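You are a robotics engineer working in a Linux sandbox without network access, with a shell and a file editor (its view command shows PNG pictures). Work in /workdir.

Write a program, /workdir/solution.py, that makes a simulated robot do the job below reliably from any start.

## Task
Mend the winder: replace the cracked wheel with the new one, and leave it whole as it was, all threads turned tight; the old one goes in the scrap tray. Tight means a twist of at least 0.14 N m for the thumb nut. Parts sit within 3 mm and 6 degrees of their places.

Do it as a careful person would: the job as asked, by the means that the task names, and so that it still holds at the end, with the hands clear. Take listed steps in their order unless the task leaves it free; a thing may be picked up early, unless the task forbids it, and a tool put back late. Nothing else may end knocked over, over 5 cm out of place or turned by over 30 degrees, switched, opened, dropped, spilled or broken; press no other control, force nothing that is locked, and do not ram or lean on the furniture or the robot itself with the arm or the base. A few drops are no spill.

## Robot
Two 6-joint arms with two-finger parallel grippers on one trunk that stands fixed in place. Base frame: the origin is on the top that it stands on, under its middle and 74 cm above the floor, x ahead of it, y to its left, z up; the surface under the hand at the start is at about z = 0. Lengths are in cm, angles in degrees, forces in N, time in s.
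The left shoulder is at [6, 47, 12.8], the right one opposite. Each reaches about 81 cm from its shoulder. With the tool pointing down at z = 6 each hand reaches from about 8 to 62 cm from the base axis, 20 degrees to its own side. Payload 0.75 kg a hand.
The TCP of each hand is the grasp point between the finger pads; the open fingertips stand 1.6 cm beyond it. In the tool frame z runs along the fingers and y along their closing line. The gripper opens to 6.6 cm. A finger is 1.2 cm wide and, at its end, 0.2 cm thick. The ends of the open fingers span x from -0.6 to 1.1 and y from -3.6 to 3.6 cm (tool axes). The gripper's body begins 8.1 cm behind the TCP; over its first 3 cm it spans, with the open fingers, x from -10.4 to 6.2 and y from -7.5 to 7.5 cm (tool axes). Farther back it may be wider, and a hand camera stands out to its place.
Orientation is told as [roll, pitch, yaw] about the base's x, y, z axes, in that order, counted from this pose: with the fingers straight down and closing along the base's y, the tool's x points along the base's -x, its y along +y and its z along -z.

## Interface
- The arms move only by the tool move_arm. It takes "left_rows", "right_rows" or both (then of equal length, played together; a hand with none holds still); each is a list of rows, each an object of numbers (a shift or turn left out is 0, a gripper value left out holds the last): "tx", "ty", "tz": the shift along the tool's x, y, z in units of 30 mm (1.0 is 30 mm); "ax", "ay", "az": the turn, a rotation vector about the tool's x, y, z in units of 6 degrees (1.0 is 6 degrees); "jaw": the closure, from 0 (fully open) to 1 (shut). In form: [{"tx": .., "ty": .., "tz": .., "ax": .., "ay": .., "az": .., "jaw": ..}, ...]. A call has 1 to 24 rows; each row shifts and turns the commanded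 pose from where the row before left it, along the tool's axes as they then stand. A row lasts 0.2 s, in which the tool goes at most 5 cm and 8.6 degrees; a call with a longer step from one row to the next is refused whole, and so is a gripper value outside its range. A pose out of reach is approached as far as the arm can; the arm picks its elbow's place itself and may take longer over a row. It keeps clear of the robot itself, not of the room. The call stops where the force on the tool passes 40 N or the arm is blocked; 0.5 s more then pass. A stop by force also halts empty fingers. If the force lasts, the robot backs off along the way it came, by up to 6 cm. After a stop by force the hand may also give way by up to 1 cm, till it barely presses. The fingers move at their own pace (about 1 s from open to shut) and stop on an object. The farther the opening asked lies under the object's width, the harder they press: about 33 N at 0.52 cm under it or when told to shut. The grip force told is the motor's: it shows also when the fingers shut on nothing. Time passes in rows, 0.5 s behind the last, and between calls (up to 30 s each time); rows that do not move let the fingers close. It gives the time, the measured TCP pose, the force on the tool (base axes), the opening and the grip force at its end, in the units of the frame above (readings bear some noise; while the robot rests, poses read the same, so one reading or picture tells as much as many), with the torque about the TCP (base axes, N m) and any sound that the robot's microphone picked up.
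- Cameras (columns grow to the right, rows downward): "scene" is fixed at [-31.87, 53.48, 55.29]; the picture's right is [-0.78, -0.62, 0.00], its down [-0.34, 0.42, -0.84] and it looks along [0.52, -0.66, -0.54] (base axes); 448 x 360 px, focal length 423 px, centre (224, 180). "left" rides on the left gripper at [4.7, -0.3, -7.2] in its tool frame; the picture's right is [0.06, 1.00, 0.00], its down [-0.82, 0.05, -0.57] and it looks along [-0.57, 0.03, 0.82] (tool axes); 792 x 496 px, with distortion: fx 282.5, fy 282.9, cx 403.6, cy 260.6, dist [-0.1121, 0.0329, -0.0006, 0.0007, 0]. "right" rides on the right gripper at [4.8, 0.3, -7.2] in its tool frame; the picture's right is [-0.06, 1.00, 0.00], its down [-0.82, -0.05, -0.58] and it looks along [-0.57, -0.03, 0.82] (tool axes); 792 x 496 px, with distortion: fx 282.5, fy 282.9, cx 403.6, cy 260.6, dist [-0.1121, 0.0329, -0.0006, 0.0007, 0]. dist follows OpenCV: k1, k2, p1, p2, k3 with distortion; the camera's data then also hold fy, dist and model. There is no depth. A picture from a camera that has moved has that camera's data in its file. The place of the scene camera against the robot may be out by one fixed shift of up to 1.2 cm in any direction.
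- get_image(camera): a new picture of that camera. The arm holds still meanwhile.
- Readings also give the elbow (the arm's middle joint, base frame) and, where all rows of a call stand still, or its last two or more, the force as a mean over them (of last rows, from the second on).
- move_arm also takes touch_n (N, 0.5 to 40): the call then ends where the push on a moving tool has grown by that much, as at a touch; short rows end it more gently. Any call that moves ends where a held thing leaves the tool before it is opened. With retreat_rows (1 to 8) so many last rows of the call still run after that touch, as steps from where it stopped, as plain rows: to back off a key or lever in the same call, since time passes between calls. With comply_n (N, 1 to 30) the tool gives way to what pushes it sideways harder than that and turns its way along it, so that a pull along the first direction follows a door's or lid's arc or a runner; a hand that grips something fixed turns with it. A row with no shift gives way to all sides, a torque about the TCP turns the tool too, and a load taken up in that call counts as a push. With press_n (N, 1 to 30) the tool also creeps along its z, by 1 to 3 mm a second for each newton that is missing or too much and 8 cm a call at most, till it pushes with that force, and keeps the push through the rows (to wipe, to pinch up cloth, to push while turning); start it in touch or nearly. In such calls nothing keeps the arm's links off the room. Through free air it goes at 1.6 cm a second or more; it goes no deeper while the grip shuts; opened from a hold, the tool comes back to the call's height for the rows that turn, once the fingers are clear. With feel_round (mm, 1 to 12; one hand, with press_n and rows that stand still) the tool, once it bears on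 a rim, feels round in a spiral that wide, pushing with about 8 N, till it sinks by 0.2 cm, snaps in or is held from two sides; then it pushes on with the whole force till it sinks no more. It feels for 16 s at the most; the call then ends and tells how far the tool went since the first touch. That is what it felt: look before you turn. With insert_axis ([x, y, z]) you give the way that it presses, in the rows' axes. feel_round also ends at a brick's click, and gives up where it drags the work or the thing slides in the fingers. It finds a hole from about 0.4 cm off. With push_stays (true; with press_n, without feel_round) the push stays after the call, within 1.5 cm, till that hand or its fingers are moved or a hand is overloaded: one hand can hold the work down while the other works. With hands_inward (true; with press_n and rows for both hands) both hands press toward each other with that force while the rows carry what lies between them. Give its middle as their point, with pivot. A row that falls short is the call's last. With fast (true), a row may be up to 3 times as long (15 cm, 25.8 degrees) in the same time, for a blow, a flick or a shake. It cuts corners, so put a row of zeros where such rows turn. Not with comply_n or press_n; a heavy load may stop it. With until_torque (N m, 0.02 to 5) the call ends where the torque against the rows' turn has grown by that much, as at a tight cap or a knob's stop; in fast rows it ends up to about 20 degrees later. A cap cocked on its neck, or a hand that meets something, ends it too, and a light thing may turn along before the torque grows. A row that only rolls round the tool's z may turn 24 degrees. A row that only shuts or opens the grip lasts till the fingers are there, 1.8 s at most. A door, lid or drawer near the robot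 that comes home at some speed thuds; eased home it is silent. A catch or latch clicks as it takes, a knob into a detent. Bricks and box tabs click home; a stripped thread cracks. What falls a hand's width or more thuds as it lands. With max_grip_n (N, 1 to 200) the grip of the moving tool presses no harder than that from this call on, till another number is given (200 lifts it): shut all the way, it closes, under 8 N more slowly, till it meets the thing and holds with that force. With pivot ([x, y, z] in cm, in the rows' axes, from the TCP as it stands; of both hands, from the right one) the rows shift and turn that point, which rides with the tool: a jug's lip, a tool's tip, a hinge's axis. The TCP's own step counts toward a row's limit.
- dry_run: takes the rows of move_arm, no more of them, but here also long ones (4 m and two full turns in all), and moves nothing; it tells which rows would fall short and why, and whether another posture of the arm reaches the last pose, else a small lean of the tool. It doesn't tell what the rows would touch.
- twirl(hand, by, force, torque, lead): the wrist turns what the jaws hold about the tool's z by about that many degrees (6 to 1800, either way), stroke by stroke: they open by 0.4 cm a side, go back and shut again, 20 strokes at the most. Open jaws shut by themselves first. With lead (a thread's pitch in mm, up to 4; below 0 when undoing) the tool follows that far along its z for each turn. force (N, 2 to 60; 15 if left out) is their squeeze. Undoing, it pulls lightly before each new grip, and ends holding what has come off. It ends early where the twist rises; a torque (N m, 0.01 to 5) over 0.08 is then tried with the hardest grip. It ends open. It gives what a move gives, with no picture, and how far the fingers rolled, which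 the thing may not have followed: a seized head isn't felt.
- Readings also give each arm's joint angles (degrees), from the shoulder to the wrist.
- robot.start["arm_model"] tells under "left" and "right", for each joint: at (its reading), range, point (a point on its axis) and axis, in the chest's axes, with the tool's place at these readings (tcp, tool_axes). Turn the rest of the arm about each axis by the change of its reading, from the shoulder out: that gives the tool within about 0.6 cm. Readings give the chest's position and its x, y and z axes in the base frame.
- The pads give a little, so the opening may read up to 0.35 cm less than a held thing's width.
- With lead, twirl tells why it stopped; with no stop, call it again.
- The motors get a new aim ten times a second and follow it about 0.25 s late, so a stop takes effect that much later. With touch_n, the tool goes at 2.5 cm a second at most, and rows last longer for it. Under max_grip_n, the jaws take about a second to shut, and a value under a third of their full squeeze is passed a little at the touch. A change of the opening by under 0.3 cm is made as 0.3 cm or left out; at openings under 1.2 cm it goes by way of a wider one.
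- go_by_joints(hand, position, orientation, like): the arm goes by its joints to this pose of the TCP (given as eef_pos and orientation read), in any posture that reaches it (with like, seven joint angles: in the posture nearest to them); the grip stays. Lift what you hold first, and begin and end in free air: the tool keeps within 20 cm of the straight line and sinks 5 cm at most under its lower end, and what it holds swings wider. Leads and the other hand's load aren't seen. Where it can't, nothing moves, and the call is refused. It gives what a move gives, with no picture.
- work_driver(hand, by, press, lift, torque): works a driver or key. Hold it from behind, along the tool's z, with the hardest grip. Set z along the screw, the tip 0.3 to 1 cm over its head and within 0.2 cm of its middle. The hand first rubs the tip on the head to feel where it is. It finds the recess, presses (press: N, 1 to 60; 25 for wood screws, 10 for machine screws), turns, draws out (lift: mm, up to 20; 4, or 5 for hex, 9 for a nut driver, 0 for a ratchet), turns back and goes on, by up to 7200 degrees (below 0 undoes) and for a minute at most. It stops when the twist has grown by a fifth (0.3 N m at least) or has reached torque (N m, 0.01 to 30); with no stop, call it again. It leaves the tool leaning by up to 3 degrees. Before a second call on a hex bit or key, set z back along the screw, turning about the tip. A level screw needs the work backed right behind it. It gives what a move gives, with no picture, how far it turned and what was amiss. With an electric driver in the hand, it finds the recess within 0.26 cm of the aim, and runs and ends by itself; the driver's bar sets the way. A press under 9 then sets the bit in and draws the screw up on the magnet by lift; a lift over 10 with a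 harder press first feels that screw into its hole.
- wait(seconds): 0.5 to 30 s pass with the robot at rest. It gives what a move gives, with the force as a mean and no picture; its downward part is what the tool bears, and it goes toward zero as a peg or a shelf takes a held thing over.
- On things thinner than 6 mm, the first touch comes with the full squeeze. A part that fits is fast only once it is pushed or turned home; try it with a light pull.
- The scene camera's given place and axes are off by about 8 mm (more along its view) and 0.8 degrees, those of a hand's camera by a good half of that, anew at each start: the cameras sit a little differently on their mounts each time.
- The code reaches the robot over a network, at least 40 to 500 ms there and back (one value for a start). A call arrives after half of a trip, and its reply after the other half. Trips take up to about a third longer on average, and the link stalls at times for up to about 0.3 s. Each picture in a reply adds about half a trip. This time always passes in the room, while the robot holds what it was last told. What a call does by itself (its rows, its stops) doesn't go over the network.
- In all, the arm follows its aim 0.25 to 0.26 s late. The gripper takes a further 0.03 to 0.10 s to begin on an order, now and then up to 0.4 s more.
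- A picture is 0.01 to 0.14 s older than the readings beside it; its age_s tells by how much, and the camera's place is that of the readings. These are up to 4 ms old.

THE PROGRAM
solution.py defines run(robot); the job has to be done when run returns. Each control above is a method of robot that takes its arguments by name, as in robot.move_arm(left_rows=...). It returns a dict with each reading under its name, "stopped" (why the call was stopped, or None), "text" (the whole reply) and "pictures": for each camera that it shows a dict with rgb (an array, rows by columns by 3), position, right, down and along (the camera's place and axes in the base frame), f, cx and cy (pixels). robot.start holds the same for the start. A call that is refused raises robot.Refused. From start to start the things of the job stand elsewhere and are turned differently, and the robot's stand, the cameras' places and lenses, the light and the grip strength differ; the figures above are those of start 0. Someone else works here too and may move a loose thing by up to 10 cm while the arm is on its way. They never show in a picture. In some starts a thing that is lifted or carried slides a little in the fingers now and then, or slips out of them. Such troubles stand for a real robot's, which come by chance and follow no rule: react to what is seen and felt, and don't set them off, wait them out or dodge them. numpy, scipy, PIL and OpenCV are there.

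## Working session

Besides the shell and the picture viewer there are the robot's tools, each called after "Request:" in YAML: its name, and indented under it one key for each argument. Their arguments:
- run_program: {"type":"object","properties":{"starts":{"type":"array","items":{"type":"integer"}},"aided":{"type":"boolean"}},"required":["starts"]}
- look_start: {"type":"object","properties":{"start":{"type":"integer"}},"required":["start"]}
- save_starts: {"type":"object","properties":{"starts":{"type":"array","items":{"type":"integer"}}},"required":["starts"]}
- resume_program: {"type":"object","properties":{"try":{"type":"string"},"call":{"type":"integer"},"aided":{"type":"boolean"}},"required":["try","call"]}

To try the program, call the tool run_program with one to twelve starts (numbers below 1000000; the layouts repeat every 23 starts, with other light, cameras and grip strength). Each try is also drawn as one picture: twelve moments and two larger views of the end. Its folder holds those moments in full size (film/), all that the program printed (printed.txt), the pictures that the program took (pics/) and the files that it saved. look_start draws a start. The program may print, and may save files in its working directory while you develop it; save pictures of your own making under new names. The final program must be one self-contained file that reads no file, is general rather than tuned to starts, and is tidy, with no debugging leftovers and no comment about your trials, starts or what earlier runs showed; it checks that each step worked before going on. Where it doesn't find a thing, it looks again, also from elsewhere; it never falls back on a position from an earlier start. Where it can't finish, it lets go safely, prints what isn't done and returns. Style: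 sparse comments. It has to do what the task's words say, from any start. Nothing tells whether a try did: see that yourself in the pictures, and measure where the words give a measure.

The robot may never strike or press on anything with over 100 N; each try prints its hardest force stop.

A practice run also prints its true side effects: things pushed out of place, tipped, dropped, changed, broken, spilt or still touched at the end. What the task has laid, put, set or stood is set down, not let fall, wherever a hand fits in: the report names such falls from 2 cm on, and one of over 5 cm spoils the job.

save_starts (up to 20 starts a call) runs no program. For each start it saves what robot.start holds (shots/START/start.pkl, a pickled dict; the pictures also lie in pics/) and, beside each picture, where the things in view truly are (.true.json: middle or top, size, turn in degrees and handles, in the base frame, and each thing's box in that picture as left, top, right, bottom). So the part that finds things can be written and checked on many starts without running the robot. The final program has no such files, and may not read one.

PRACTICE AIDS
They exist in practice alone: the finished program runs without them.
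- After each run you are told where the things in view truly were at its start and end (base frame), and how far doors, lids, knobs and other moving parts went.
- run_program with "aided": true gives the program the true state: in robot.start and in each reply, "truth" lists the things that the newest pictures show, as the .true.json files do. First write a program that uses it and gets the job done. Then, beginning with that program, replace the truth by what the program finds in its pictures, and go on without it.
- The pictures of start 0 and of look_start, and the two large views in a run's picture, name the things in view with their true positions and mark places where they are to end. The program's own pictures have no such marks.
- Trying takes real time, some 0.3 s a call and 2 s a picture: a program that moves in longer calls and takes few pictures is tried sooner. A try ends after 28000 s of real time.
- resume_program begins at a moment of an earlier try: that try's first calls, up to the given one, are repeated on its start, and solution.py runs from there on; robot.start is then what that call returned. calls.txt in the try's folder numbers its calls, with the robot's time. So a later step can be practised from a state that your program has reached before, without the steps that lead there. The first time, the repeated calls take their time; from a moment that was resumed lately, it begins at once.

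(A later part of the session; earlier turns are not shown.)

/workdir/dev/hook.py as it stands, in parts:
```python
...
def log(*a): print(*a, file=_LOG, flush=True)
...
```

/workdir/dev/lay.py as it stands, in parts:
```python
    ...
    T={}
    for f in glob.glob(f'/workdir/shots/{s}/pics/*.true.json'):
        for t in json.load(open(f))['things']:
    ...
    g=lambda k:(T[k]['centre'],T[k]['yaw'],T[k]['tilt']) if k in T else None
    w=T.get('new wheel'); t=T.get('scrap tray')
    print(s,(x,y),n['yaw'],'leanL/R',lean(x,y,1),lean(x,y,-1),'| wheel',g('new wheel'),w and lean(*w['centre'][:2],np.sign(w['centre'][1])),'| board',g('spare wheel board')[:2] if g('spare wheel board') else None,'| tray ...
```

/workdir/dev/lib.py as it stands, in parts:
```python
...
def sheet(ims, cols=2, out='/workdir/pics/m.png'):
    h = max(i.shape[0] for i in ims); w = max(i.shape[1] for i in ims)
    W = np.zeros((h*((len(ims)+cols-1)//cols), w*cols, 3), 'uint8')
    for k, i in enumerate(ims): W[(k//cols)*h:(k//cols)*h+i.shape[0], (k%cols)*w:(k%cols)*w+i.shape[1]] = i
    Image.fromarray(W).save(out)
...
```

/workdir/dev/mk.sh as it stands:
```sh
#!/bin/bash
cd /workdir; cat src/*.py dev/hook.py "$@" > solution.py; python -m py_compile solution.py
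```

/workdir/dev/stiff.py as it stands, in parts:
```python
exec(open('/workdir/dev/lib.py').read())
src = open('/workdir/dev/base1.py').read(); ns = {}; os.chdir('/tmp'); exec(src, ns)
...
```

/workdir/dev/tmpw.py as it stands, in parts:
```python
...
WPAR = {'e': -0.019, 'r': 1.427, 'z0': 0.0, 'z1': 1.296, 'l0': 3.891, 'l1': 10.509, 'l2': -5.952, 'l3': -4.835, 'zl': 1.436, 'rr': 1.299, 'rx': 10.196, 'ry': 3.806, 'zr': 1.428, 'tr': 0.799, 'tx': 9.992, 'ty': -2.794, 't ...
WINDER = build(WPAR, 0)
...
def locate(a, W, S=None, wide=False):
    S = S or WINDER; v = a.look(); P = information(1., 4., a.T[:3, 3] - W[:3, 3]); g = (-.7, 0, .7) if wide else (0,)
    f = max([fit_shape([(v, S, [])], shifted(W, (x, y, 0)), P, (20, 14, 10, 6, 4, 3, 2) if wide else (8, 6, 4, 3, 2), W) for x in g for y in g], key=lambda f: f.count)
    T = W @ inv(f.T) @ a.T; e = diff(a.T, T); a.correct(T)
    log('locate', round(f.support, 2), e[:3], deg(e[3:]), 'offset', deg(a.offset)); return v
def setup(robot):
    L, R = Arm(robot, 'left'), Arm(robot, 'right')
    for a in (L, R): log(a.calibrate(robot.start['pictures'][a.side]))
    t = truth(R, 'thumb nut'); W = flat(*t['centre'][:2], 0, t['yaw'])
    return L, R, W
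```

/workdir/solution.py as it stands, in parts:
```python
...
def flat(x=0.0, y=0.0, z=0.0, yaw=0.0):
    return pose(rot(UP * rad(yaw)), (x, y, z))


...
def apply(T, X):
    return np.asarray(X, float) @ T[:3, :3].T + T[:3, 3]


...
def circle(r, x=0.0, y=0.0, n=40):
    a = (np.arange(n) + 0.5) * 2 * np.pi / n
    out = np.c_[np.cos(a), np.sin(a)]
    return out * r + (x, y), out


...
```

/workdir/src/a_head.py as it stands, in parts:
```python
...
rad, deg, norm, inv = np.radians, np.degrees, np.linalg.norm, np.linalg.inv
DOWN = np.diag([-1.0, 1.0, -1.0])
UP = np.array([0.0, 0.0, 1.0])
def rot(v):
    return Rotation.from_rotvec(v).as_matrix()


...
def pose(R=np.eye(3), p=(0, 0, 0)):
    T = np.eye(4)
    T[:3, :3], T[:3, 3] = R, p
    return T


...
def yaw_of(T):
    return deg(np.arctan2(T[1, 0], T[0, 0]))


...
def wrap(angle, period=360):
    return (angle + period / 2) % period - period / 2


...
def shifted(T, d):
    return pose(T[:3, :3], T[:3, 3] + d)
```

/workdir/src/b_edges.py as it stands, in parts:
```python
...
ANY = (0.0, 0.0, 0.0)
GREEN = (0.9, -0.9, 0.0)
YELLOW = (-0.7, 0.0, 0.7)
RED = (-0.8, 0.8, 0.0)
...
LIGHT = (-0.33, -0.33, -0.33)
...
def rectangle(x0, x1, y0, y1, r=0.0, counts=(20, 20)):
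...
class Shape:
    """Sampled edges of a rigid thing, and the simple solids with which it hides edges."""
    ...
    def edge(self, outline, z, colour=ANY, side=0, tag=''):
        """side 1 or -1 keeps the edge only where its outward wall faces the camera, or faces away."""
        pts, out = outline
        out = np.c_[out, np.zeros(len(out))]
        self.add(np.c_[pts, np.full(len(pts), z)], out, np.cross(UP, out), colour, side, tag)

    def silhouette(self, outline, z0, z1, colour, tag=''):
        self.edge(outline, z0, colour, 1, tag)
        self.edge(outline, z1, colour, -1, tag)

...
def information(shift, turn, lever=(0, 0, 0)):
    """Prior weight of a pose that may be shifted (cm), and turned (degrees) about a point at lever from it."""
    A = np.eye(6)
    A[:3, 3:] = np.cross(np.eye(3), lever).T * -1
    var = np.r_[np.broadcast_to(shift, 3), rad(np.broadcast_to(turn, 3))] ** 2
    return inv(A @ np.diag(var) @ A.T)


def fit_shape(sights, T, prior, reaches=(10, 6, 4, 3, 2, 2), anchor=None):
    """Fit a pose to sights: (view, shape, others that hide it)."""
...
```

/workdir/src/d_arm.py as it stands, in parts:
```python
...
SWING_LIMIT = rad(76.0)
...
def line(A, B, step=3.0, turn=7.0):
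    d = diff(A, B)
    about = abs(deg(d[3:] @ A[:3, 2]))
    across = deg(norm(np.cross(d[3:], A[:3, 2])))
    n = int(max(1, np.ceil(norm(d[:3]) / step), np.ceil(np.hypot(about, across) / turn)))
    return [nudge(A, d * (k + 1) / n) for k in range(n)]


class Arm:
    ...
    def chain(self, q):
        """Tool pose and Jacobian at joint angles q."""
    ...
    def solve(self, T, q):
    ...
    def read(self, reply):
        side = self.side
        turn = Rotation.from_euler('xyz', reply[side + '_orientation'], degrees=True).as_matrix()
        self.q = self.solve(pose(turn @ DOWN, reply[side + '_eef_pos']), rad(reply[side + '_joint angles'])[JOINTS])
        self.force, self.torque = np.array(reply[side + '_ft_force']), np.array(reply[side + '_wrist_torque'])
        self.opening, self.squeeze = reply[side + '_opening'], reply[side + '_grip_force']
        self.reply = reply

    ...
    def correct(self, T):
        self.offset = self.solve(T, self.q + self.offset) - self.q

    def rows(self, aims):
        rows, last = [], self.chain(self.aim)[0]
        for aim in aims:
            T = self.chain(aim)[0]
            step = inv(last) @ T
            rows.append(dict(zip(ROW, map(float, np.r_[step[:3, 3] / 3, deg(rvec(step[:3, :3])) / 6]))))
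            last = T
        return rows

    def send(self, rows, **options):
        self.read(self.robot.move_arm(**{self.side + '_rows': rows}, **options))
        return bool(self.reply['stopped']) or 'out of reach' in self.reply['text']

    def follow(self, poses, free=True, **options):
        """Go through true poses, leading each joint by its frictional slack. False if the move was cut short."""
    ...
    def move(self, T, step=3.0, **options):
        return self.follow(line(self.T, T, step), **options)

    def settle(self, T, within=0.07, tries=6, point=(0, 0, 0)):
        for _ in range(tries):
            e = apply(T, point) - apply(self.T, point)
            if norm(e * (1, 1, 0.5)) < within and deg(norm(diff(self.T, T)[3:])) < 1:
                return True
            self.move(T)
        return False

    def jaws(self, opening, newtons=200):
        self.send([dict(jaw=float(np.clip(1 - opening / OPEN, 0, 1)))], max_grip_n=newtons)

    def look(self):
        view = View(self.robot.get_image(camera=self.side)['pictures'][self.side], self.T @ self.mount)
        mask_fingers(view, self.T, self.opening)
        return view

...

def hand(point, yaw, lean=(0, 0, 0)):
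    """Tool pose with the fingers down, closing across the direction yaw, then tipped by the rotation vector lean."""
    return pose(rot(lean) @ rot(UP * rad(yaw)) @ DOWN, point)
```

```bash
cd /workdir; tail -n +8 runs/013_start0/log.txt | cut -c1-250
```

```text
   look 1 right
locate 0.96 [-0.13  0.27  0.09] [ 0.75 -0.55 -2.33] offset [ 0.38 -0.16  0.1  -0.36 -0.78  2.75]
   [10] r [18.28  0.95 13.04] [ 0.9 -0.8 -6.5] F [-0.6 -4.9 -0.2] M [-0.12 -0.06  0.  ] op 3.9 0.0 
   [11] r [18.72  0.52 10.6 ] [-0.1 -0.3 -4. ] F [0.2 1.2 1.6] M [-0.07 -0.02 -0.08] op 3.9 0.1 
   [12] r [18.57  0.52 10.42] [-0.1 -0.1 -4.1] F [ 3.6  8.7 -0.5] M [-0.1   0.    0.04] op 3.9 0.0 
   [14] r [18.44  0.48 10.39] [-0.1  0.1 -4. ] F [ 2.9 11.2  0.1] M [-0.07 -0.04 -0.09] op 3.9 0.0 
   [15] r [18.51  0.39 10.45] [-0.4 -0.2 -4. ] F [ 0.1 -2.5 -3.8] M [ 0.12 -0.01  0.09] op 3.9 0.0 
   [16] r [18.46  0.61 10.51] [ 0.1 -0.2 -4.1] F [ 2.9  9.9 -0.5] M [-0.12  0.02 -0.03] op 3.9 0.0 
   [18] r [18.24  0.46 10.37] [-0.2  0.2 -3.7] F [ 3.  11.  -1.1] M [ 0.1   0.01 -0.11] op 3.9 0.1 
   look 2 right
locate 0.94 [-0.02 -0.15  0.04] [-0.34  0.06  0.07] offset [ 0.37 -0.23  0.15 -0.39 -0.41  2.68]
   [20] r [18.44  0.45  8.4 ] [ 0.1 -0.3 -4.2] F [0.4 0.3 2.7] M [-0.07  0.09  0.07] op 3.9 0.2 
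   [21] r [18.31  0.51  8.15] [-0.1  0.2 -3.9] F [-2.5 -8.6 -1.4] M [ 0.1  -0.09 -0.08] op 3.9 0.1 
   [23] r [18.28  0.46  8.18] [-0.4  0.3 -3.5] F [-1.6 -5.   2.6] M [0.11 0.04 0.  ] op 2.75 22.5 
   [26] r [18.39  0.45  8.18] [-0.2 -0.  38.4] F [ 0.9  6.4 -4.1] M [-0.03  0.11 -0.16] op 2.69 21.1 
   [28] r [18.37  0.46  8.2 ] [-0.1  0.1 80.7] F [-0.6 -0.4 -5.2] M [ 0.11 -0.1  -0.11] op 2.69 21.2 
   [31] r [18.35  0.45  8.22] [  0.1   0.1 123.4] F [-1.6 -5.3 -8. ] M [ 0.14 -0.16 -0.07] op 2.69 21.5 
   [33] r [18.33  0.45  8.23] [  0.2   0.1 166. ] F [-0.3 -1.3 -6.3] M [ 0.19 -0.1  -0.11] op 2.69 21.0 
   [34] r [18.33  0.45  8.24] [  0.3   0.  166.3] F [  0.4   4.  -14. ] M [ 0.13 -0.06 -0.05] op 2.69 21.0 
   look 3 right
[('bobbin winder', [18.2, -2.5, 3.8], -94.0, 0, [0.0, 7.6]), ('crank', [18.4, 1.1, 7.2], -94.0, 0, [5.3, 9.1]), ('thumb nut', [18.4, 0.5, 7.1], 59.0, 0, [6.3, 7.8])]
   [37] r [18.33  0.44  8.24] [  0.1   0.1 166.2] F [ 1.7 10.  -2.5] M [-0.18  0.11  0.08] op 2.69 21.2 
   [38] r [18.34  0.44  8.26] [  0.    0.1 166.2] F [ 2.4  7.1 -1.7] M [-0.1   0.07  0.07] op 3.9 0.0 
   [42] r [18.35  0.57  8.24] [ 0.1  0.4 86.3] F [-3.3 -9.6 -1.1] M [ 0.06 -0.05  0.08] op 3.9 0.1 
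   [46] r [18.37  0.39  8.18] [ 0.2 -0.1 -4.2] F [ 0.6  5.5 -1.9] M [0.1  0.01 0.05] op 3.9 0.1 
   [47] r [18.4   0.5   8.38] [ 0.2 -0.1 -4. ] F [ -2.3 -10.1  -0.6] M [ 0.09  0.   -0.1 ] op 3.9 0.0 
   [49] r [18.39  0.46  8.39] [-0.2  0.  -3.5] F [-2.6 -9.6  1.7] M [0.18 0.03 0.03] op 2.69 22.2 
   [55] r [18.34  0.47  8.43] [  0.2   0.2 159.3] F [-0.7 -1.5 -1.4] M [ 0.26 -0.05 -0.15] op 2.69 22.8 
   [56] r [18.34  0.47  8.44] [  0.2   0.1 166.2] F [-0.8 -1.8 -0.4] M [ 0.21 -0.06 -0.11] op 2.69 22.6 
   [58] r [18.3   0.42  8.48] [  0.3  -0.1 166.2] F [ -1.9  -5.8 -15.3] M [ 0.26 -0.16  0.07] op 2.69 22.9 
   look 4 right
[('bobbin winder', [18.1, -2.5, 3.8], -93.0, 0, [0.0, 7.6]), ('crank', [18.4, 1.0, 7.2], -93.0, 0, [5.3, 9.1]), ('thumb nut', [18.3, 0.5, 7.2], -132.0, 0, [6.4, 7.9])]
   [60] r [18.29  0.41  8.52] [  0.1  -0.1 166. ] F [1.8 4.1 6. ] M [-0.28  0.14  0.05] op 2.69 22.7 
   [62] r [18.27  0.41  8.53] [  0.1  -0.1 166. ] F [-1.3 -2.1 -0.4] M [ 0.09 -0.11 -0.05] op 3.9 0.0 
   [66] r [18.43  0.7   8.41] [-0.2 -0.3 86.5] F [-2.6 -5.9  0.5] M [-0.1  -0.02  0.06] op 3.9 0.1 
   [69] r [18.27  0.24  8.38] [-0.4  0.2 -4.3] F [ 0.3  2.4 -3. ] M [0.12 0.03 0.09] op 3.9 0.0 
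   [71] r [18.55  0.65  8.52] [ 0.1 -0.5 -3.7] F [-4.  -9.4 -1.2] M [-0.1   0.02 -0.08] op 3.9 0.1 
   [72] r [18.6   0.41  8.49] [-0.5 -0.2 -3.4] F [ -3.3 -11.1   2.1] M [ 0.09 -0.16 -0.1 ] op 2.72 22.5 
   [78] r [18.06  0.51  8.54] [ -0.   -0.2 159.5] F [-0.2  0.9 -1.5] M [ 0.2  -0.17 -0.1 ] op 2.72 21.9 
   [80] r [18.07  0.48  8.54] [  0.   -0.3 166.2] F [0.3 2.6 0.1] M [ 0.18 -0.13 -0.1 ] op 2.72 22.6 
   [81] r [18.06  0.48  8.55] [  0.   -0.3 166.3] F [ -3.8  -7.1 -12.7] M [0.24 0.05 0.02] op 2.72 22.0 
   look 5 right
[('bobbin winder', [18.1, -2.5, 3.8], -93.0, 0, [0.0, 7.6]), ('crank', [18.4, 1.0, 7.2], -93.0, 0, [5.3, 9.1]), ('thumb nut', [18.3, 0.5, 7.2], 40.0, 0, [6.5, 8.0])]
   [83] r [18.07  0.49  8.54] [  0.2  -0.3 166.3] F [ -4.4 -11.1   2.3] M [0.28 0.06 0.05] op 2.72 22.6 
   [85] r [18.04  0.47  8.55] [  0.3  -0.4 166.3] F [-0.9 -1.9 -0.4] M [ 0.08 -0.06 -0.01] op 3.9 0.0 
   [89] r [18.48  0.5   8.56] [-0.1  0.  86.3] F [-1.5 -1.4  0.1] M [ 0.02 -0.03  0.08] op 3.9 0.0 
   [92] r [18.39  0.54  8.49] [ 0.2  0.1 -3.9] F [ 1.4  3.2 -0.8] M [ 0.07 -0.09  0.09] op 3.9 0.0 
   [94] r [18.33  0.4   8.47] [-0.2  0.3 -4.4] F [-0.3 -3.5  0.7] M [0.17 0.02 0.09] op 2.75 22.2 
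   [100] r [18.32  0.42  8.51] [  0.6   0.4 159.1] F [1.3 5.1 5.5] M [-0.18  0.03 -0.12] op 2.75 22.3 
   [101] r [18.31  0.41  8.51] [  0.5   0.3 165.7] F [0.9 4.4 4.4] M [-0.22  0.04 -0.1 ] op 2.75 21.8 
   [103] r [18.32  0.41  8.52] [  0.5   0.  166. ] F [ -1.2  -1.3 -14.2] M [ 0.24 -0.14 -0.04] op 2.75 22.7 
   look 6 right
[('bobbin winder', [18.1, -2.5, 3.8], -93.0, 0, [0.0, 7.6]), ('crank', [18.3, 1.0, 7.2], -93.0, 0, [5.3, 9.1]), ('thumb nut', [18.3, 0.5, 7.3], -150.0, 0, [6.5, 8.0])]
   [105] r [18.33  0.41  8.55] [  0.   -0.1 166. ] F [ 1.9 11.9 -0.5] M [-0.26  0.07 -0.02] op 2.75 22.7 
   [106] r [18.38  0.4   8.56] [  0.   -0.2 166.1] F [ 2.4  6.9 -1. ] M [-0.01 -0.03 -0.08] op 3.94 0.1 
   [110] r [18.59  0.64  8.47] [-0.3 -0.  85.7] F [-1.3 -1.3 -0.1] M [0.06 0.07 0.03] op 3.94 0.1 
   [113] r [18.24  0.37  8.4 ] [-0.2  0.4 -3.9] F [ 2.4  6.5 -1. ] M [0.04 0.03 0.06] op 3.94 0.1 
   [115] r [18.49  0.46  8.48] [ 0.1 -0.2 -4.4] F [-1.4 -8.2 -1.3] M [0.09 0.02 0.08] op 3.94 0.1 
   [117] r [18.49  0.4   8.62] [-0.2 -0.2 -4.4] F [-2.1 -6.3  1.7] M [0.14 0.02 0.04] op 2.72 21.7 
   [123] r [18.15  0.49  8.66] [  0.1  -0.2 159.3] F [-1.3 -7.5 -0.5] M [ 0.24 -0.16 -0.06] op 2.72 22.5 
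   [124] r [18.14  0.47  8.66] [  0.1  -0.3 166.2] F [-2.8 -9.4  0.5] M [ 0.2  -0.18 -0.09] op 2.72 22.9 
   [125] r [18.14  0.47  8.67] [  0.1  -0.3 166.3] F [ -0.2   1.5 -13.2] M [0.27 0.07 0.06] op 2.72 22.4 
   look 7 right
[('bobbin winder', [18.1, -2.5, 3.8], -93.0, 0, [0.0, 7.6]), ('crank', [18.3, 1.0, 7.2], -93.0, 0, [5.3, 9.1]), ('thumb nut', [18.3, 0.5, 7.3], 20.0, 0, [6.6, 8.1])]
   [127] r [18.14  0.47  8.66] [  0.1  -0.2 165.9] F [-1.4  2.6  5.8] M [-0.17  0.21  0.11] op 2.72 22.4 
   [130] r [18.12  0.45  8.67] [  0.2  -0.3 165.9] F [-0.8 -2.1  0.1] M [ 0.05 -0.09 -0.06] op 3.9 0.1 
   [133] r [18.47  0.48  8.63] [-0.1  0.  86.2] F [-1.2 -6.3 -0.2] M [-0.13 -0.01  0.1 ] op 3.9 0.1 
   [137] r [18.37  0.46  8.65] [-0.   0.2 -4.3] F [ 2.   3.2 -0.2] M [-0.03  0.01  0.08] op 3.9 0.1 
   [139] r [18.32  0.42  8.66] [-0.1  0.2 -4.6] F [0.8 2.4 0.4] M [-0.09  0.09  0.07] op 2.72 22.9 
   [145] r [18.33  0.43  8.7 ] [  0.5   0.3 159.3] F [-1.6 -2.6  3.8] M [-0.16 -0.1  -0.09] op 2.72 22.7 
   [146] r [18.33  0.43  8.71] [  0.5   0.2 166.2] F [-1.6 -5.4  3. ] M [ 0.01 -0.12 -0.11] op 2.72 23.0 
   [147] r [18.33  0.43  8.71] [  0.5   0.1 166.3] F [  0.1   3.1 -12. ] M [ 0.18 -0.13  0.06] op 2.72 22.6 
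   look 8 right
[('bobbin winder', [18.1, -2.5, 3.8], -93.0, 0, [0.0, 7.6]), ('crank', [18.3, 1.0, 7.2], -93.0, 0, [5.3, 9.1]), ('thumb nut', [18.3, 0.5, 7.4], -170.0, 0, [6.6, 8.1])]
   [150] r [18.33  0.42  8.7 ] [  0.1  -0.1 165.9] F [ 2.8 10.5  0.9] M [-0.32 -0.01  0.12] op 2.72 22.9 
   [152] r [18.31  0.4   8.71] [  0.1  -0.2 165.9] F [-0.4 -1.9 -0.4] M [ 0.03 -0.07 -0.08] op 3.9 0.0 
   [155] r [18.52  0.62  8.71] [-0.4 -0.1 85.9] F [-3.1 -9.9 -1.6] M [0.07 0.02 0.07] op 3.9 0.0 
   [159] r [18.22  0.54  8.63] [ 0.2  0.4 -3.7] F [ 1.3  6.9 -1.6] M [ 0.   -0.07  0.09] op 3.9 0.2 
   [160] r [18.46  0.43  8.72] [-0.1 -0.3 -4.2] F [-2.3 -8.3 -0.6] M [0.02 0.03 0.06] op 3.9 0.1 
   [162] r [18.43  0.42  8.73] [-0.3 -0.2 -4.2] F [-3.2 -9.6  1. ] M [ 0.25 -0.14 -0.03] op 2.69 22.5 
   [168] r [18.21  0.45  8.8 ] [ -0.2  -0.3 159. ] F [-2.3 -5.8 -1.2] M [ 0.26 -0.03 -0.13] op 2.69 22.3 
   [169] r [18.2   0.44  8.8 ] [ -0.2  -0.3 166.3] F [-0.6 -0.7  1.1] M [ 0.13 -0.17 -0.08] op 2.69 22.5 
   [170] r [18.2   0.45  8.82] [  0.3  -0.1 166. ] F [-3.7 -8.8 -6.2] M [0.34 0.04 0.09] op 2.69 22.1 
   look 9 right
[('bobbin winder', [18.1, -2.5, 3.8], -93.0, 0, [0.0, 7.6]), ('crank', [18.3, 1.0, 7.2], -93.0, 0, [5.3, 9.1]), ('thumb nut', [18.3, 0.5, 7.5], 0.0, 0, [6.7, 8.2])]
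   [173] r [18.2   0.44  8.81] [ -0.1  -0.1 166.2] F [-0.4  3.4  3.5] M [-0.14  0.08 -0.11] op 2.69 22.3 
   [174] r [18.32  0.42  8.75] [ -0.2   0.1 166.3] F [0.6 3.  2.9] M [-0.12  0.11 -0.08] op 3.9 0.1 
   [178] r [18.28  0.38  8.79] [ 0.1  0.3 86. ] F [-2.8 -9.3 -0.9] M [0.05 0.01 0.06] op 3.9 0.1 
   [181] r [18.41  0.49  8.58] [ 0.1 -0.1 -3.8] F [-0.5 -0.5  0.4] M [-0.09  0.09  0.04] op 3.9 0.0 
   [183] r [18.46  0.41  8.55] [-0.   0.  -4.2] F [-0.1 -1.3  1.8] M [ 0.07 -0.13  0.08] op 2.72 22.4 
   [189] r [18.18  0.48  8.61] [  0.5   0.1 159.4] F [-2.1 -5.9 -3. ] M [ 0.28 -0.01 -0.12] op 2.72 22.8 
   [190] r [18.17  0.46  8.61] [  0.5   0.  166. ] F [-1.9 -6.5 -5. ] M [ 0.31 -0.07 -0.07] op 2.72 22.2 
   [192] r [18.17  0.47  8.62] [  0.5  -0.1 166.3] F [  0.3   3.6 -13.5] M [ 0.22 -0.09 -0.09] op 2.72 23.0 
   look 10 right
[('bobbin winder', [18.1, -2.5, 3.8], -93.0, 0, [0.0, 7.6]), ('crank', [18.3, 1.0, 7.2], -93.0, 0, [5.3, 9.1]), ('thumb nut', [18.3, 0.5, 7.5], 171.0, 0, [6.8, 8.3])]
   [194] r [18.17  0.45  8.64] [  0.   -0.1 166.3] F [ 2.2 12.7 -0.8] M [-0.2   0.11  0.04] op 2.72 22.7 
   [196] r [18.15  0.44  8.64] [  0.   -0.1 166.3] F [-1.6 -2.5 -0.3] M [ 0.03 -0.05 -0.06] op 3.94 0.0 
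   [200] r [18.43  0.38  8.79] [ 0.1  0.3 86.3] F [-2.1 -4.9 -0.2] M [-0.06 -0.04  0.06] op 3.94 0.1 
   [204] r [18.43  0.52  8.67] [ 0.1 -0.2 -4.2] F [ 1.6  6.5 -1.2] M [-0.05 -0.02  0.08] op 3.94 0.1 
   [205] r [18.33  0.42  8.74] [-0.2  0.1 -4.1] F [-0.4 -2.2 -2.9] M [ 0.11 -0.09 -0.08] op 3.94 0.1 
   [207] r [18.28  0.41  8.83] [-0.2  0.3 -3.8] F [-0.5  1.9  0. ] M [ 0.   -0.02  0.  ] op 2.72 22.0 
   [213] r [18.31  0.41  8.87] [  0.4   0.2 159.3] F [1.5 6.  4.8] M [-0.18 -0.06 -0.08] op 2.72 22.1 
   [214] r [18.31  0.41  8.87] [  0.4   0.1 166.3] F [-2.1 -4.8  0.5] M [ 0.15 -0.02 -0.11] op 2.72 22.2 
   [215] r [18.31  0.41  8.88] [  0.4  -0.1 166.2] F [ -0.7  -0.7 -14.4] M [ 0.24 -0.15  0.08] op 2.72 22.6 
   look 11 right
[('bobbin winder', [18.1, -2.5, 3.8], -93.0, 0, [0.0, 7.6]), ('crank', [18.3, 1.0, 7.2], -93.0, 0, [5.3, 9.1]), ('thumb nut', [18.3, 0.5, 7.6], -20.0, 0, [6.8, 8.3])]
   [217] r [18.31  0.39  8.89] [  0.   -0.1 166.1] F [ 2.6 10.3  2. ] M [-0.24  0.15  0.12] op 2.72 22.1 
   [220] r [18.29  0.38  8.89] [ -0.2  -0.1 166. ] F [-1.  -0.9 -0.2] M [ 0.07 -0.06 -0.03] op 3.9 0.1 
   [223] r [18.41  0.47  8.86] [-0.1  0.1 86.3] F [-0.7 -4.4  0.8] M [-0.13  0.    0.08] op 3.9 0.0 
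   [227] r [18.31  0.49  8.65] [ 0.1  0.1 -3.9] F [0.3 2.4 0.3] M [ 0.04 -0.09  0.09] op 3.9 0.2 
   [228] r [18.45  0.42  8.91] [-0.2 -0.2 -4.1] F [-1.6 -6.3 -2.4] M [0.11 0.01 0.08] op 3.9 0.1 
   [230] r [18.46  0.41  8.93] [-0.3 -0.3 -4.2] F [-1.6 -6.1 -0.8] M [ 0.13 -0.04 -0.05] op 2.69 22.4 
   [236] r [18.18  0.48  8.96] [ -0.1  -0.2 159. ] F [-1.9 -2.7  0.5] M [ 0.16 -0.07 -0.09] op 2.69 21.8 
   [237] r [18.17  0.46  8.97] [ -0.1  -0.2 165.9] F [-1.4 -1.1  2.4] M [-0.08 -0.01 -0.11] op 2.69 21.8 
   [238] r [18.17  0.46  8.98] [  0.2  -0.2 166.3] F [ -3.7 -10.2 -10.3] M [ 0.22 -0.07 -0.11] op 2.69 22.6 
   look 12 right
[('bobbin winder', [18.1, -2.5, 3.8], -93.0, 0, [0.0, 7.6]), ('crank', [18.3, 1.0, 7.2], -93.0, 0, [5.3, 9.1]), ('thumb nut', [18.3, 0.5, 7.6], 150.0, 0, [6.9, 8.4])]
   [241] r [18.17  0.46  8.97] [  0.2  -0.2 165.9] F [-0.3  3.5  8.6] M [-0.25  0.21  0.05] op 2.69 22.3 
   [243] r [18.15  0.44  8.98] [  0.1  -0.2 165.9] F [-1.7 -2.5 -0.6] M [ 0.08 -0.12 -0.03] op 3.9 0.1 
   [246] r [18.59  0.63  9.  ] [-0.4 -0.5 85.7] F [-2.  -7.1  0.2] M [0.08 0.   0.06] op 3.9 0.0 
   [250] r [18.32  0.48  8.98] [-0.1  0.1 -4. ] F [0.4 1.2 1.2] M [ 0.09 -0.08  0.08] op 3.9 0.1 
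   [251] r [18.34  0.5   8.88] [ 0.1  0.1 -4. ] F [0.9 5.2 1.8] M [-0.08  0.07 -0.11] op 3.9 0.0 
   [253] r [18.37  0.42  8.77] [-0.1  0.  -4. ] F [-0.5 -0.3 -0.9] M [-0.03 -0.08 -0.06] op 2.69 22.5 
   [259] r [18.26  0.44  8.84] [  0.2  -0.  159.4] F [-1.6 -5.7 -6.1] M [ 0.24 -0.05 -0.13] op 2.69 22.7 
   [260] r [18.26  0.44  8.84] [  0.1  -0.1 166. ] F [-0.7 -4.2 -5.6] M [ 0.25 -0.06 -0.1 ] op 2.69 22.6 
   [262] r [18.26  0.43  8.85] [  0.2  -0.1 166.3] F [ -1.   -0.7 -13.9] M [ 0.23  0.   -0.08] op 2.69 22.6 
   look 13 right
[('bobbin winder', [18.1, -2.5, 3.8], -93.0, 0, [0.0, 7.6]), ('crank', [18.4, 1.0, 7.2], -93.0, 0, [5.3, 9.1]), ('thumb nut', [18.3, 0.5, 7.7], -40.0, 0, [6.9, 8.4])]
   [264] r [18.26  0.44  8.86] [  0.2  -0.1 166.3] F [ 0.5  1.  -1. ] M [-0.19  0.03  0.1 ] op 2.69 22.7 
   [265] r [18.32  0.58  8.86] [ -0.2  -0.  165.8] F [-0.1  3.4 -1. ] M [-0.12  0.06  0.07] op 3.9 0.0 
   [269] r [18.28  0.44  8.88] [ 0.1  0.1 86.3] F [ 0.   1.2 -1.7] M [ 0.1  -0.06  0.09] op 3.9 0.1 
   [272] r [18.39  0.58  8.87] [ 0.4 -0.2 -4. ] F [-1.8 -4.7 -1.8] M [0.09 0.   0.06] op 3.9 0.1 
   [274] r [18.32  0.53  8.9 ] [ 0.2  0.  -4.1] F [-1.3 -5.1  0.1] M [-0.06 -0.03 -0.04] op 3.9 0.1 
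   [276] r [18.35  0.42  8.91] [-0.5  0.2 -4. ] F [-1.3 -6.4  2.3] M [0.06 0.07 0.01] op 2.72 22.0 
   [281] r [18.28  0.43  8.95] [  0.1   0.1 159.6] F [ 0.7  3.6 -4. ] M [ 0.13 -0.16 -0.12] op 2.72 22.1 
   [283] r [18.28  0.43  8.96] [  0.    0.  166.2] F [ 1.7  8.4 -1.3] M [-0.21 -0.07 -0.1 ] op 2.72 22.2 
   [284] r [18.27  0.43  8.97] [  0.   -0.1 166.2] F [ -2.   -4.4 -15.3] M [ 0.25 -0.08  0.1 ] op 2.72 22.8 
   look 14 right
[('bobbin winder', [18.1, -2.5, 3.8], -93.0, 0, [0.0, 7.6]), ('crank', [18.4, 1.0, 7.2], -93.0, 0, [5.3, 9.1]), ('thumb nut', [18.3, 0.5, 7.8], 131.0, 0, [7.0, 8.5])]
   [286] r [18.28  0.43  8.97] [  0.1  -0.1 166.1] F [ -2.7 -10.4  -0.4] M [0.17 0.03 0.09] op 2.72 21.9 
   [288] r [18.26  0.42  8.97] [  0.2  -0.1 166. ] F [-1.2 -3.  -0.4] M [ 0.06 -0.09 -0.04] op 3.9 0.1 
   [292] r [18.39  0.58  9.19] [-0.2 -0.2 86.3] F [-1.6 -6.5 -1.4] M [ 0.07 -0.09  0.07] op 3.9 0.1 
   [296] r [18.27  0.33  8.85] [-0.3  0.2 -4. ] F [-0.3 -0.1  1.6] M [ 0.06 -0.09  0.05] op 3.9 0.0 
   [297] r [18.39  0.39  8.86] [-0.2 -0.1 -4. ] F [-0.9 -5.7 -1.3] M [-0.09  0.08 -0.03] op 3.9 0.1 
   [298] r [18.43  0.41  8.99] [-0.2 -0.2 -4. ] F [-2.3 -8.3  0.3] M [0.23 0.   0.  ] op 2.75 22.4 
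   [304] r [18.24  0.5   9.05] [  0.1  -0.1 159.1] F [-2.5 -4.8  0.2] M [ 0.06 -0.07 -0.08] op 2.75 22.1 
   [306] r [18.23  0.49  9.05] [  0.1  -0.2 165.8] F [-2.1 -5.1  0.2] M [ 0.05 -0.01 -0.07] op 2.75 22.1 
   [307] r [18.26  0.49  9.37] [  0.3  -0.1 166.1] F [-0.8  1.  -5.2] M [ 0.09  0.02 -0.1 ] op 2.75 22.6 
   look 15 right
[('bobbin winder', [18.1, -2.5, 3.8], -93.0, 0, [0.0, 7.6]), ('crank', [18.4, 1.0, 7.2], -93.0, 0, [5.3, 9.1]), ('thumb nut', [18.4, 0.5, 8.2], -59.0, 0, [7.4, 8.9])]
   [309] r [18.3   0.52  9.49] [ -0.1   0.  166.2] F [0.8 5.1 7.6] M [-0.28  0.04  0.07] op 2.75 22.4 
   [311] r [18.26  0.5   9.47] [ -0.1  -0.1 166.2] F [-2.3 -2.3 -1.4] M [ 0.12 -0.13  0.01] op 3.94 0.1 
   [314] r [18.51  0.52  9.5 ] [-0.1  0.  86.1] F [-1.4 -5.7 -0.7] M [-0.02 -0.04  0.09] op 3.94 0.1 
   [318] r [18.32  0.43  9.18] [-0.1  0.3 -4. ] F [ 1.5  4.7 -1.6] M [ 0.06 -0.08  0.07] op 3.94 0.0 
   [320] r [18.52  0.46  9.55] [-0.1 -0.3 -4.2] F [ 0.  -2.  -3.6] M [-0.03  0.03  0.08] op 3.94 0.1 
   [321] r [18.52  0.43  9.59] [-0.2 -0.3 -4.2] F [-0.6 -3.4  1.2] M [ 0.08 -0.02  0.02] op 2.72 22.5 
   [327] r [18.15  0.5   9.58] [ -0.   -0.3 159.1] F [-1.1 -6.2  0.2] M [-0.09  0.   -0.06] op 2.72 22.6 
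   [328] r [18.14  0.5   9.58] [ -0.1  -0.3 165.9] F [ 0.  -2.8  1.9] M [ 0.17 -0.08 -0.08] op 2.72 22.4 
   [330] r [18.17  0.5   9.97] [  0.1  -0.2 166.4] F [-3.2 -5.5 -3.9] M [ 0.12 -0.11 -0.07] op 2.72 22.5 
   look 16 right
[('bobbin winder', [18.1, -2.5, 3.8], -93.0, 0, [0.0, 7.6]), ('crank', [18.4, 1.0, 7.2], -93.0, 0, [5.3, 9.1]), ('thumb nut', [18.5, 0.6, 8.3], 111.0, 0, [7.6, 9.1])]
   [332] r [18.36  0.52 12.84] [  0.3   0.  165.8] F [ 0.6  0.3 -4.7] M [0.1  0.   0.06] op 2.72 22.7 
   look 17 right
[('bobbin winder', [18.1, -2.5, 3.8], -93.0, 0, [0.0, 7.6]), ('crank', [18.4, 1.0, 7.2], -93.0, 0, [5.3, 9.1]), ('thumb nut', [18.6, 0.5, 11.1], 110.0, 1, [10.3, 11.9])]
```

```bash
cd /workdir
cat > dev/lay2.py <<'E'
exec(open('/workdir/dev/lib.py').read())
import json
ims=[]
for s in range(23):
    T={}
    for f in glob.glob(f'/workdir/shots/{s}/pics/*.true.json'):
        for t in json.load(open(f))['things']:
            if 'centre' in t: T[t['name']]=t
    im=np.full((215,400,3),235,'uint8'); k=3.2
    P=lambda X:np.c_[200-k*np.asarray(X)[:,1],165-k*np.asarray(X)[:,0]].astype(np.int32)
    for g in range(-10,60,10): cv2.line(im,*P([(g,-60),(g,60)]),(210,210,210)); 
    for g in range(-60,61,10): cv2.line(im,*P([(-15,g),(60,g)]),(210,210,210))
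    for n,c in (('bobbin winder',(0,130,0)),('winder leaflet',(90,90,90)),('scrap tray',(220,0,0)),('spare wheel board',(200,160,60))):
        if n in T:
            t=T[n]; X=apply(flat(*t['centre'][:2],0,t['yaw']),np.array([[1,1,0],[1,-1,0],[-1,-1,0],[-1,1,0]])*np.array(t['size'])/2); cv2.fillPoly(im,[P(X)],c)
    for n,r in (('new wheel',4.2),('thumb nut',1.4)):
        if n in T: cv2.circle(im,P([T[n]['centre']])[0],int(r*k),(0,0,0),2)
    for p,r in (((0,0),4.5),((6,47),6),((6,-47),6)): cv2.circle(im,P([p])[0],int(r*k),(0,0,200),-1)
    cv2.putText(im,str(s),(5,20),0,.7,(0,0,0),2); im[:,0]=0; im[0]=0; ims.append(im)
    print(s,T['winder leaflet']['centre'],T['winder leaflet']['yaw'],T['winder leaflet']['size'] ) if 'winder leaflet' in T else 0
sheet(ims,4)
E
python dev/lay2.py
```

```text
0 [39.1, -4.1, 13.3] -97.0 [42.0, 19.3, 26.5]
1 [39.0, -0.7, 13.3] -93.0 [42.0, 19.3, 26.5]
2 [42.8, -3.5, 13.3] -90.0 [42.0, 19.3, 26.5]
3 [46.3, -6.7, 13.3] -82.0 [42.0, 19.3, 26.5]
4 [43.4, -4.6, 13.3] -85.0 [42.0, 19.3, 26.5]
5 [39.0, -2.5, 13.3] -88.0 [42.0, 19.3, 26.5]
6 [45.2, -8.7, 13.3] -96.0 [42.0, 19.3, 26.5]
7 [43.9, -4.0, 13.3] -100.0 [42.0, 19.3, 26.5]
8 [40.8, 2.6, 13.3] -93.0 [42.0, 19.3, 26.5]
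10 [46.0, 0.2, 13.3] -84.0 [42.0, 19.3, 26.5]
11 [40.0, -5.6, 13.3] -96.0 [42.0, 19.3, 26.5]
12 [46.1, 0.0, 13.3] -92.0 [42.0, 19.3, 26.5]
13 [40.2, 0.2, 13.3] -97.0 [42.0, 19.3, 26.5]
14 [45.0, -0.5, 13.3] -79.0 [42.0, 19.3, 26.5]
15 [42.7, -4.2, 13.3] -94.0 [42.0, 19.3, 26.5]
16 [44.4, -8.0, 13.3] -94.0 [42.0, 19.3, 26.5]
17 [44.5, -0.2, 13.3] -99.0 [42.0, 19.3, 26.5]
18 [43.9, -3.2, 13.3] -89.0 [42.0, 19.3, 26.5]
19 [40.8, 5.3, 13.3] -84.0 [42.0, 19.3, 26.5]
20 [40.8, -2.2, 13.3] -81.0 [42.0, 19.3, 26.5]
21 [38.9, 2.1, 13.3] -87.0 [42.0, 19.3, 26.5]
22 [46.0, -2.0, 13.3] -98.0 [42.0, 19.3, 26.5]
```

View /workdir/pics/m.png

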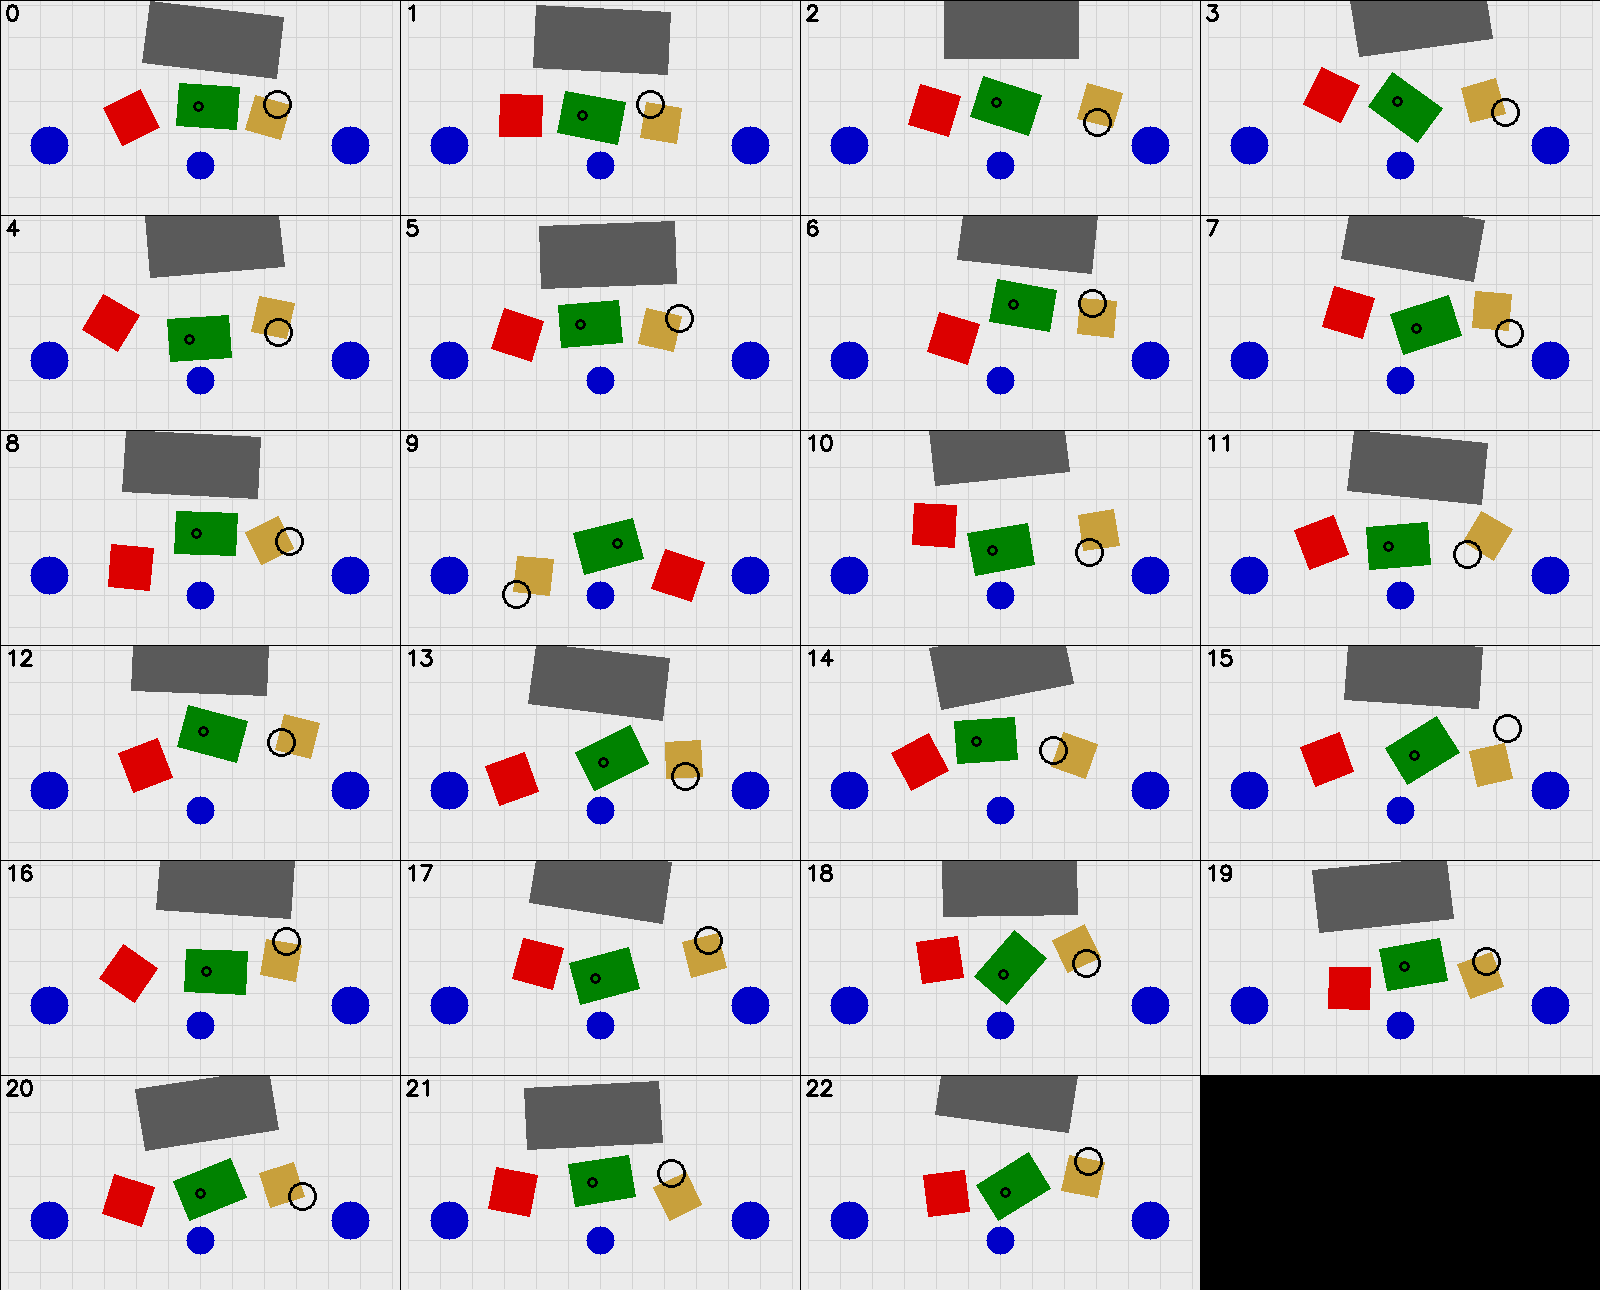

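```bash
cd /workdir && python - <<'E'
s=open('src/d_arm.py').read()
s=s[:s.index('def hand(')]+'''def hand(point, yaw, lean=0.0, side=0.0):
    """Tool pose with the fingers down and closing across the direction yaw; the wrist leans toward yaw."""
    return pose(rot(UP * rad(yaw)) @ rot((0, rad(lean), 0)) @ rot((rad(side), 0, 0)) @ DOWN, point)
'''
s=s.replace('''    def rows(self, aims):''','''    def reaches(self, T, margin=0.0):
        wrist = apply(T, (0, 0, -20)) - self.points[1]
        swing = np.arctan2(-self.sign * wrist[1], wrist[0])
        roll = swing + self.sign * rad(wrap(yaw_of(T @ pose(DOWN))))
        if not 17 < norm(wrist) < 59 or swing > rad(90):
            return False
        q = self.solve(T, np.r_[swing, rad([0, 80, 0, 100]), rad(wrap(deg(roll)))]) - self.offset
        inside = (q > self.limits[:, 0] + rad(3)).all() and (q < self.limits[:, 1] - rad(3)).all()
        return inside and q[0] < SWING_LIMIT - rad(margin) and q[4] > rad(15) and abs(q[3]) < rad(80)

    def least_lean(self, point, yaw, most=40):
        return next((lean for lean in range(0, most + 1) if self.reaches(hand(point, yaw, lean), 0.3)), None)

    def rows(self, aims):''')
open('src/d_arm.py','w').write(s)
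E
cat >> dev/tmpw.py <<'E'
def tr(a, *names): log([(t['name'], t['centre'], t['yaw'], t['tilt'], t['foot_top_z']) for t in a.truth if t['name'] in names and 'centre' in t])
def base_only():
    S = Shape(); p = WPAR
    S.silhouette(rectangle(-6.48, 12.48, -6.58, 6.58, 1.43, (36, 26)), 0, 1.3, GREEN)
    S.edge(rectangle(p['l0'], p['l1'], p['l2'], p['l3'], 0, (14, 3)), p['zl'], YELLOW)
    S.edge(circle(p['rr'], p['rx'], p['ry'], 20), p['zr'], RED)
    S.edge(circle(p['tr'], p['tx'], p['ty'], 12), p['tz'], ANY, -1)
    S.edge(circle(p['br'], p['bx'], 0, 16), p['bz'], ANY, -1)
    for s in (-1, 1): S.edge(circle(p['pr'], 0, s*p['py'], 8), p['pz'], LIGHT)
    S.edge(circle(p['ar'], n=10), p['az'], LIGHT)
    S.boxes = WINDER.boxes[:1]; S.cylinders = WINDER.cylinders[3:]
    return S
BASE = base_only()
def refit(a, W, S=None):
    v = a.look(); f = fit_shape([(v, S or BASE, [])], W, information((1, 1, .1), (.3, .3, 5)), (14, 10, 6, 4, 3, 2))
    U = flat(*f.T[:2, 3], 0, yaw_of(f.T)); a.correct(U @ inv(f.T) @ a.T); log('refit', round(f.support, 2), U[:2, 3], yaw_of(U)); return U
def plan_strokes(a, p):
    y0 = 13.5 * a.sign
    if a.reaches(hand(p, y0), .3): return 0, -a.sign * 60, 140
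    for half in (70, 60, 50, 40):
        lean = max(a.least_lean(p, y0 + s * half) or 99 for s in (-1, 1))
        if lean <= 20: break
    return lean, y0, half
def stroke(a, p, y0, y1, lean, rise=0, free=False):
    if lean == 0:
        n = int(np.ceil(abs(y1 - y0) / 23))
        a.send([dict(az=-(y1 - y0) / n / 6)] * n + [dict(tz=-rise / 3)] * bool(rise))
        a.aim = a.solve(shifted(a.chain(a.aim)[0], (0, 0, rise)), a.aim); a.aim[5] -= a.sign * -rad(y1 - y0)
    else:
        n = int(np.ceil(abs(y1 - y0) / 7.5))
        a.follow([hand(p + (0, 0, rise * k / n), y0 + (y1 - y0) * k / n, lean) for k in range(1, n + 1)], free=free)
def orbit(a, p, z, views):
    for yaw, lean in views:
        lean = max(lean, a.least_lean((p[0], p[1], z), yaw) or 0) if lean >= 0 else lean
        T = hand((p[0], p[1], z), yaw, lean)
        if a.reaches(T): a.move(T); a.look()
def set_down(a, T):
    a.move(shifted(T, (0, 0, 1.2))); a.look()
    ok = a.move(shifted(T, (0, 0, -1.2)), step=.4, touch_n=6, free=False); log('touch', not ok, a.T[2, 3] - T[2, 3])
E
cat > dev/t2.py <<'E'
def run(robot):
    L, R, W = setup(robot); c = W[:3, 3]
    a, b = (L, R) if c[1] > 0 else (R, L); s = a.sign
    b.move(hand((28, 32 * b.sign, 27), 0))
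    a.move(hand((24, 10 * s, 24), 0)); a.move(hand(c + (0, 0, 13), 13 * s, a.least_lean(c + (0, 0, 13), 13 * s) + 3)); locate(a, W, wide=True)
    a.jaws(3.9); z = 8.35
    lean, mid, half = plan_strokes(a, c + (0, 0, z)); log('strokes', lean, mid, half)
    a.move(hand(c + (0, 0, 11.5), mid - half / 2, lean))
    a.move(hand(c + (0, 0, 10.5), mid - half, lean)); locate(a, W)
    a.settle(hand(c + (0, 0, z), mid - half, lean), .1, 3)
    done = 0
    for k in range(24):
        a.jaws(0, 25 if k == 0 else 12); rise = .125 * 2 * half / 360
        stroke(a, c + (0, 0, z), mid - half, mid + half, lean, rise); z += rise; done += 2 * half
        if done > 5.7 * 360:
            T = a.T; a.move(shifted(T, (0, 0, .6)), free=False)
            if a.T[2, 3] > T[2, 3] + .25: break
            a.move(T, free=False)
        a.jaws(3.9)
        if lean and k % 3 == 2: W = refit(a, W); c = W[:3, 3]; tr(a, 'thumb nut', 'bobbin winder', 'crank')
        stroke(a, c + (0, 0, z), mid + half, mid - half, lean, free=True)
    a.move(shifted(a.T, (0, 0, 3.5))); a.look(); tr(a, 'thumb nut', 'bobbin winder', 'crank')
    a.move(hand(c + (0, 0, 13), mid if lean else 0, lean)); a.look()
    spot = np.array([27, 40 * s, 0]); a.move(hand(spot + (0, 0, 13), 0, lean))
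    set_down(a, hand(spot + (0, 0, 8.35 - 6.3), 0, lean)); a.jaws(4.5); a.look(); a.move(shifted(a.T, (0, 0, 4))); a.look(); tr(a, 'thumb nut')
    a.move(hand(spot + (0, 0, 13), 0, lean)); a.look(); a.jaws(6.6)
    a.move(hand(c + (0, 0, 13), 13 * s, lean)); W = refit(a, W); c = W[:3, 3]
    orbit(a, c, 11.5, [(0, 0), (0, 30), (-50 * s, 0), (-90 * s, 0), (-90 * s, -20), (50 * s, 0)])
    log('END')
E
dev/mk.sh dev/tmpw.py dev/t2.py
```

```text
(no output)
```

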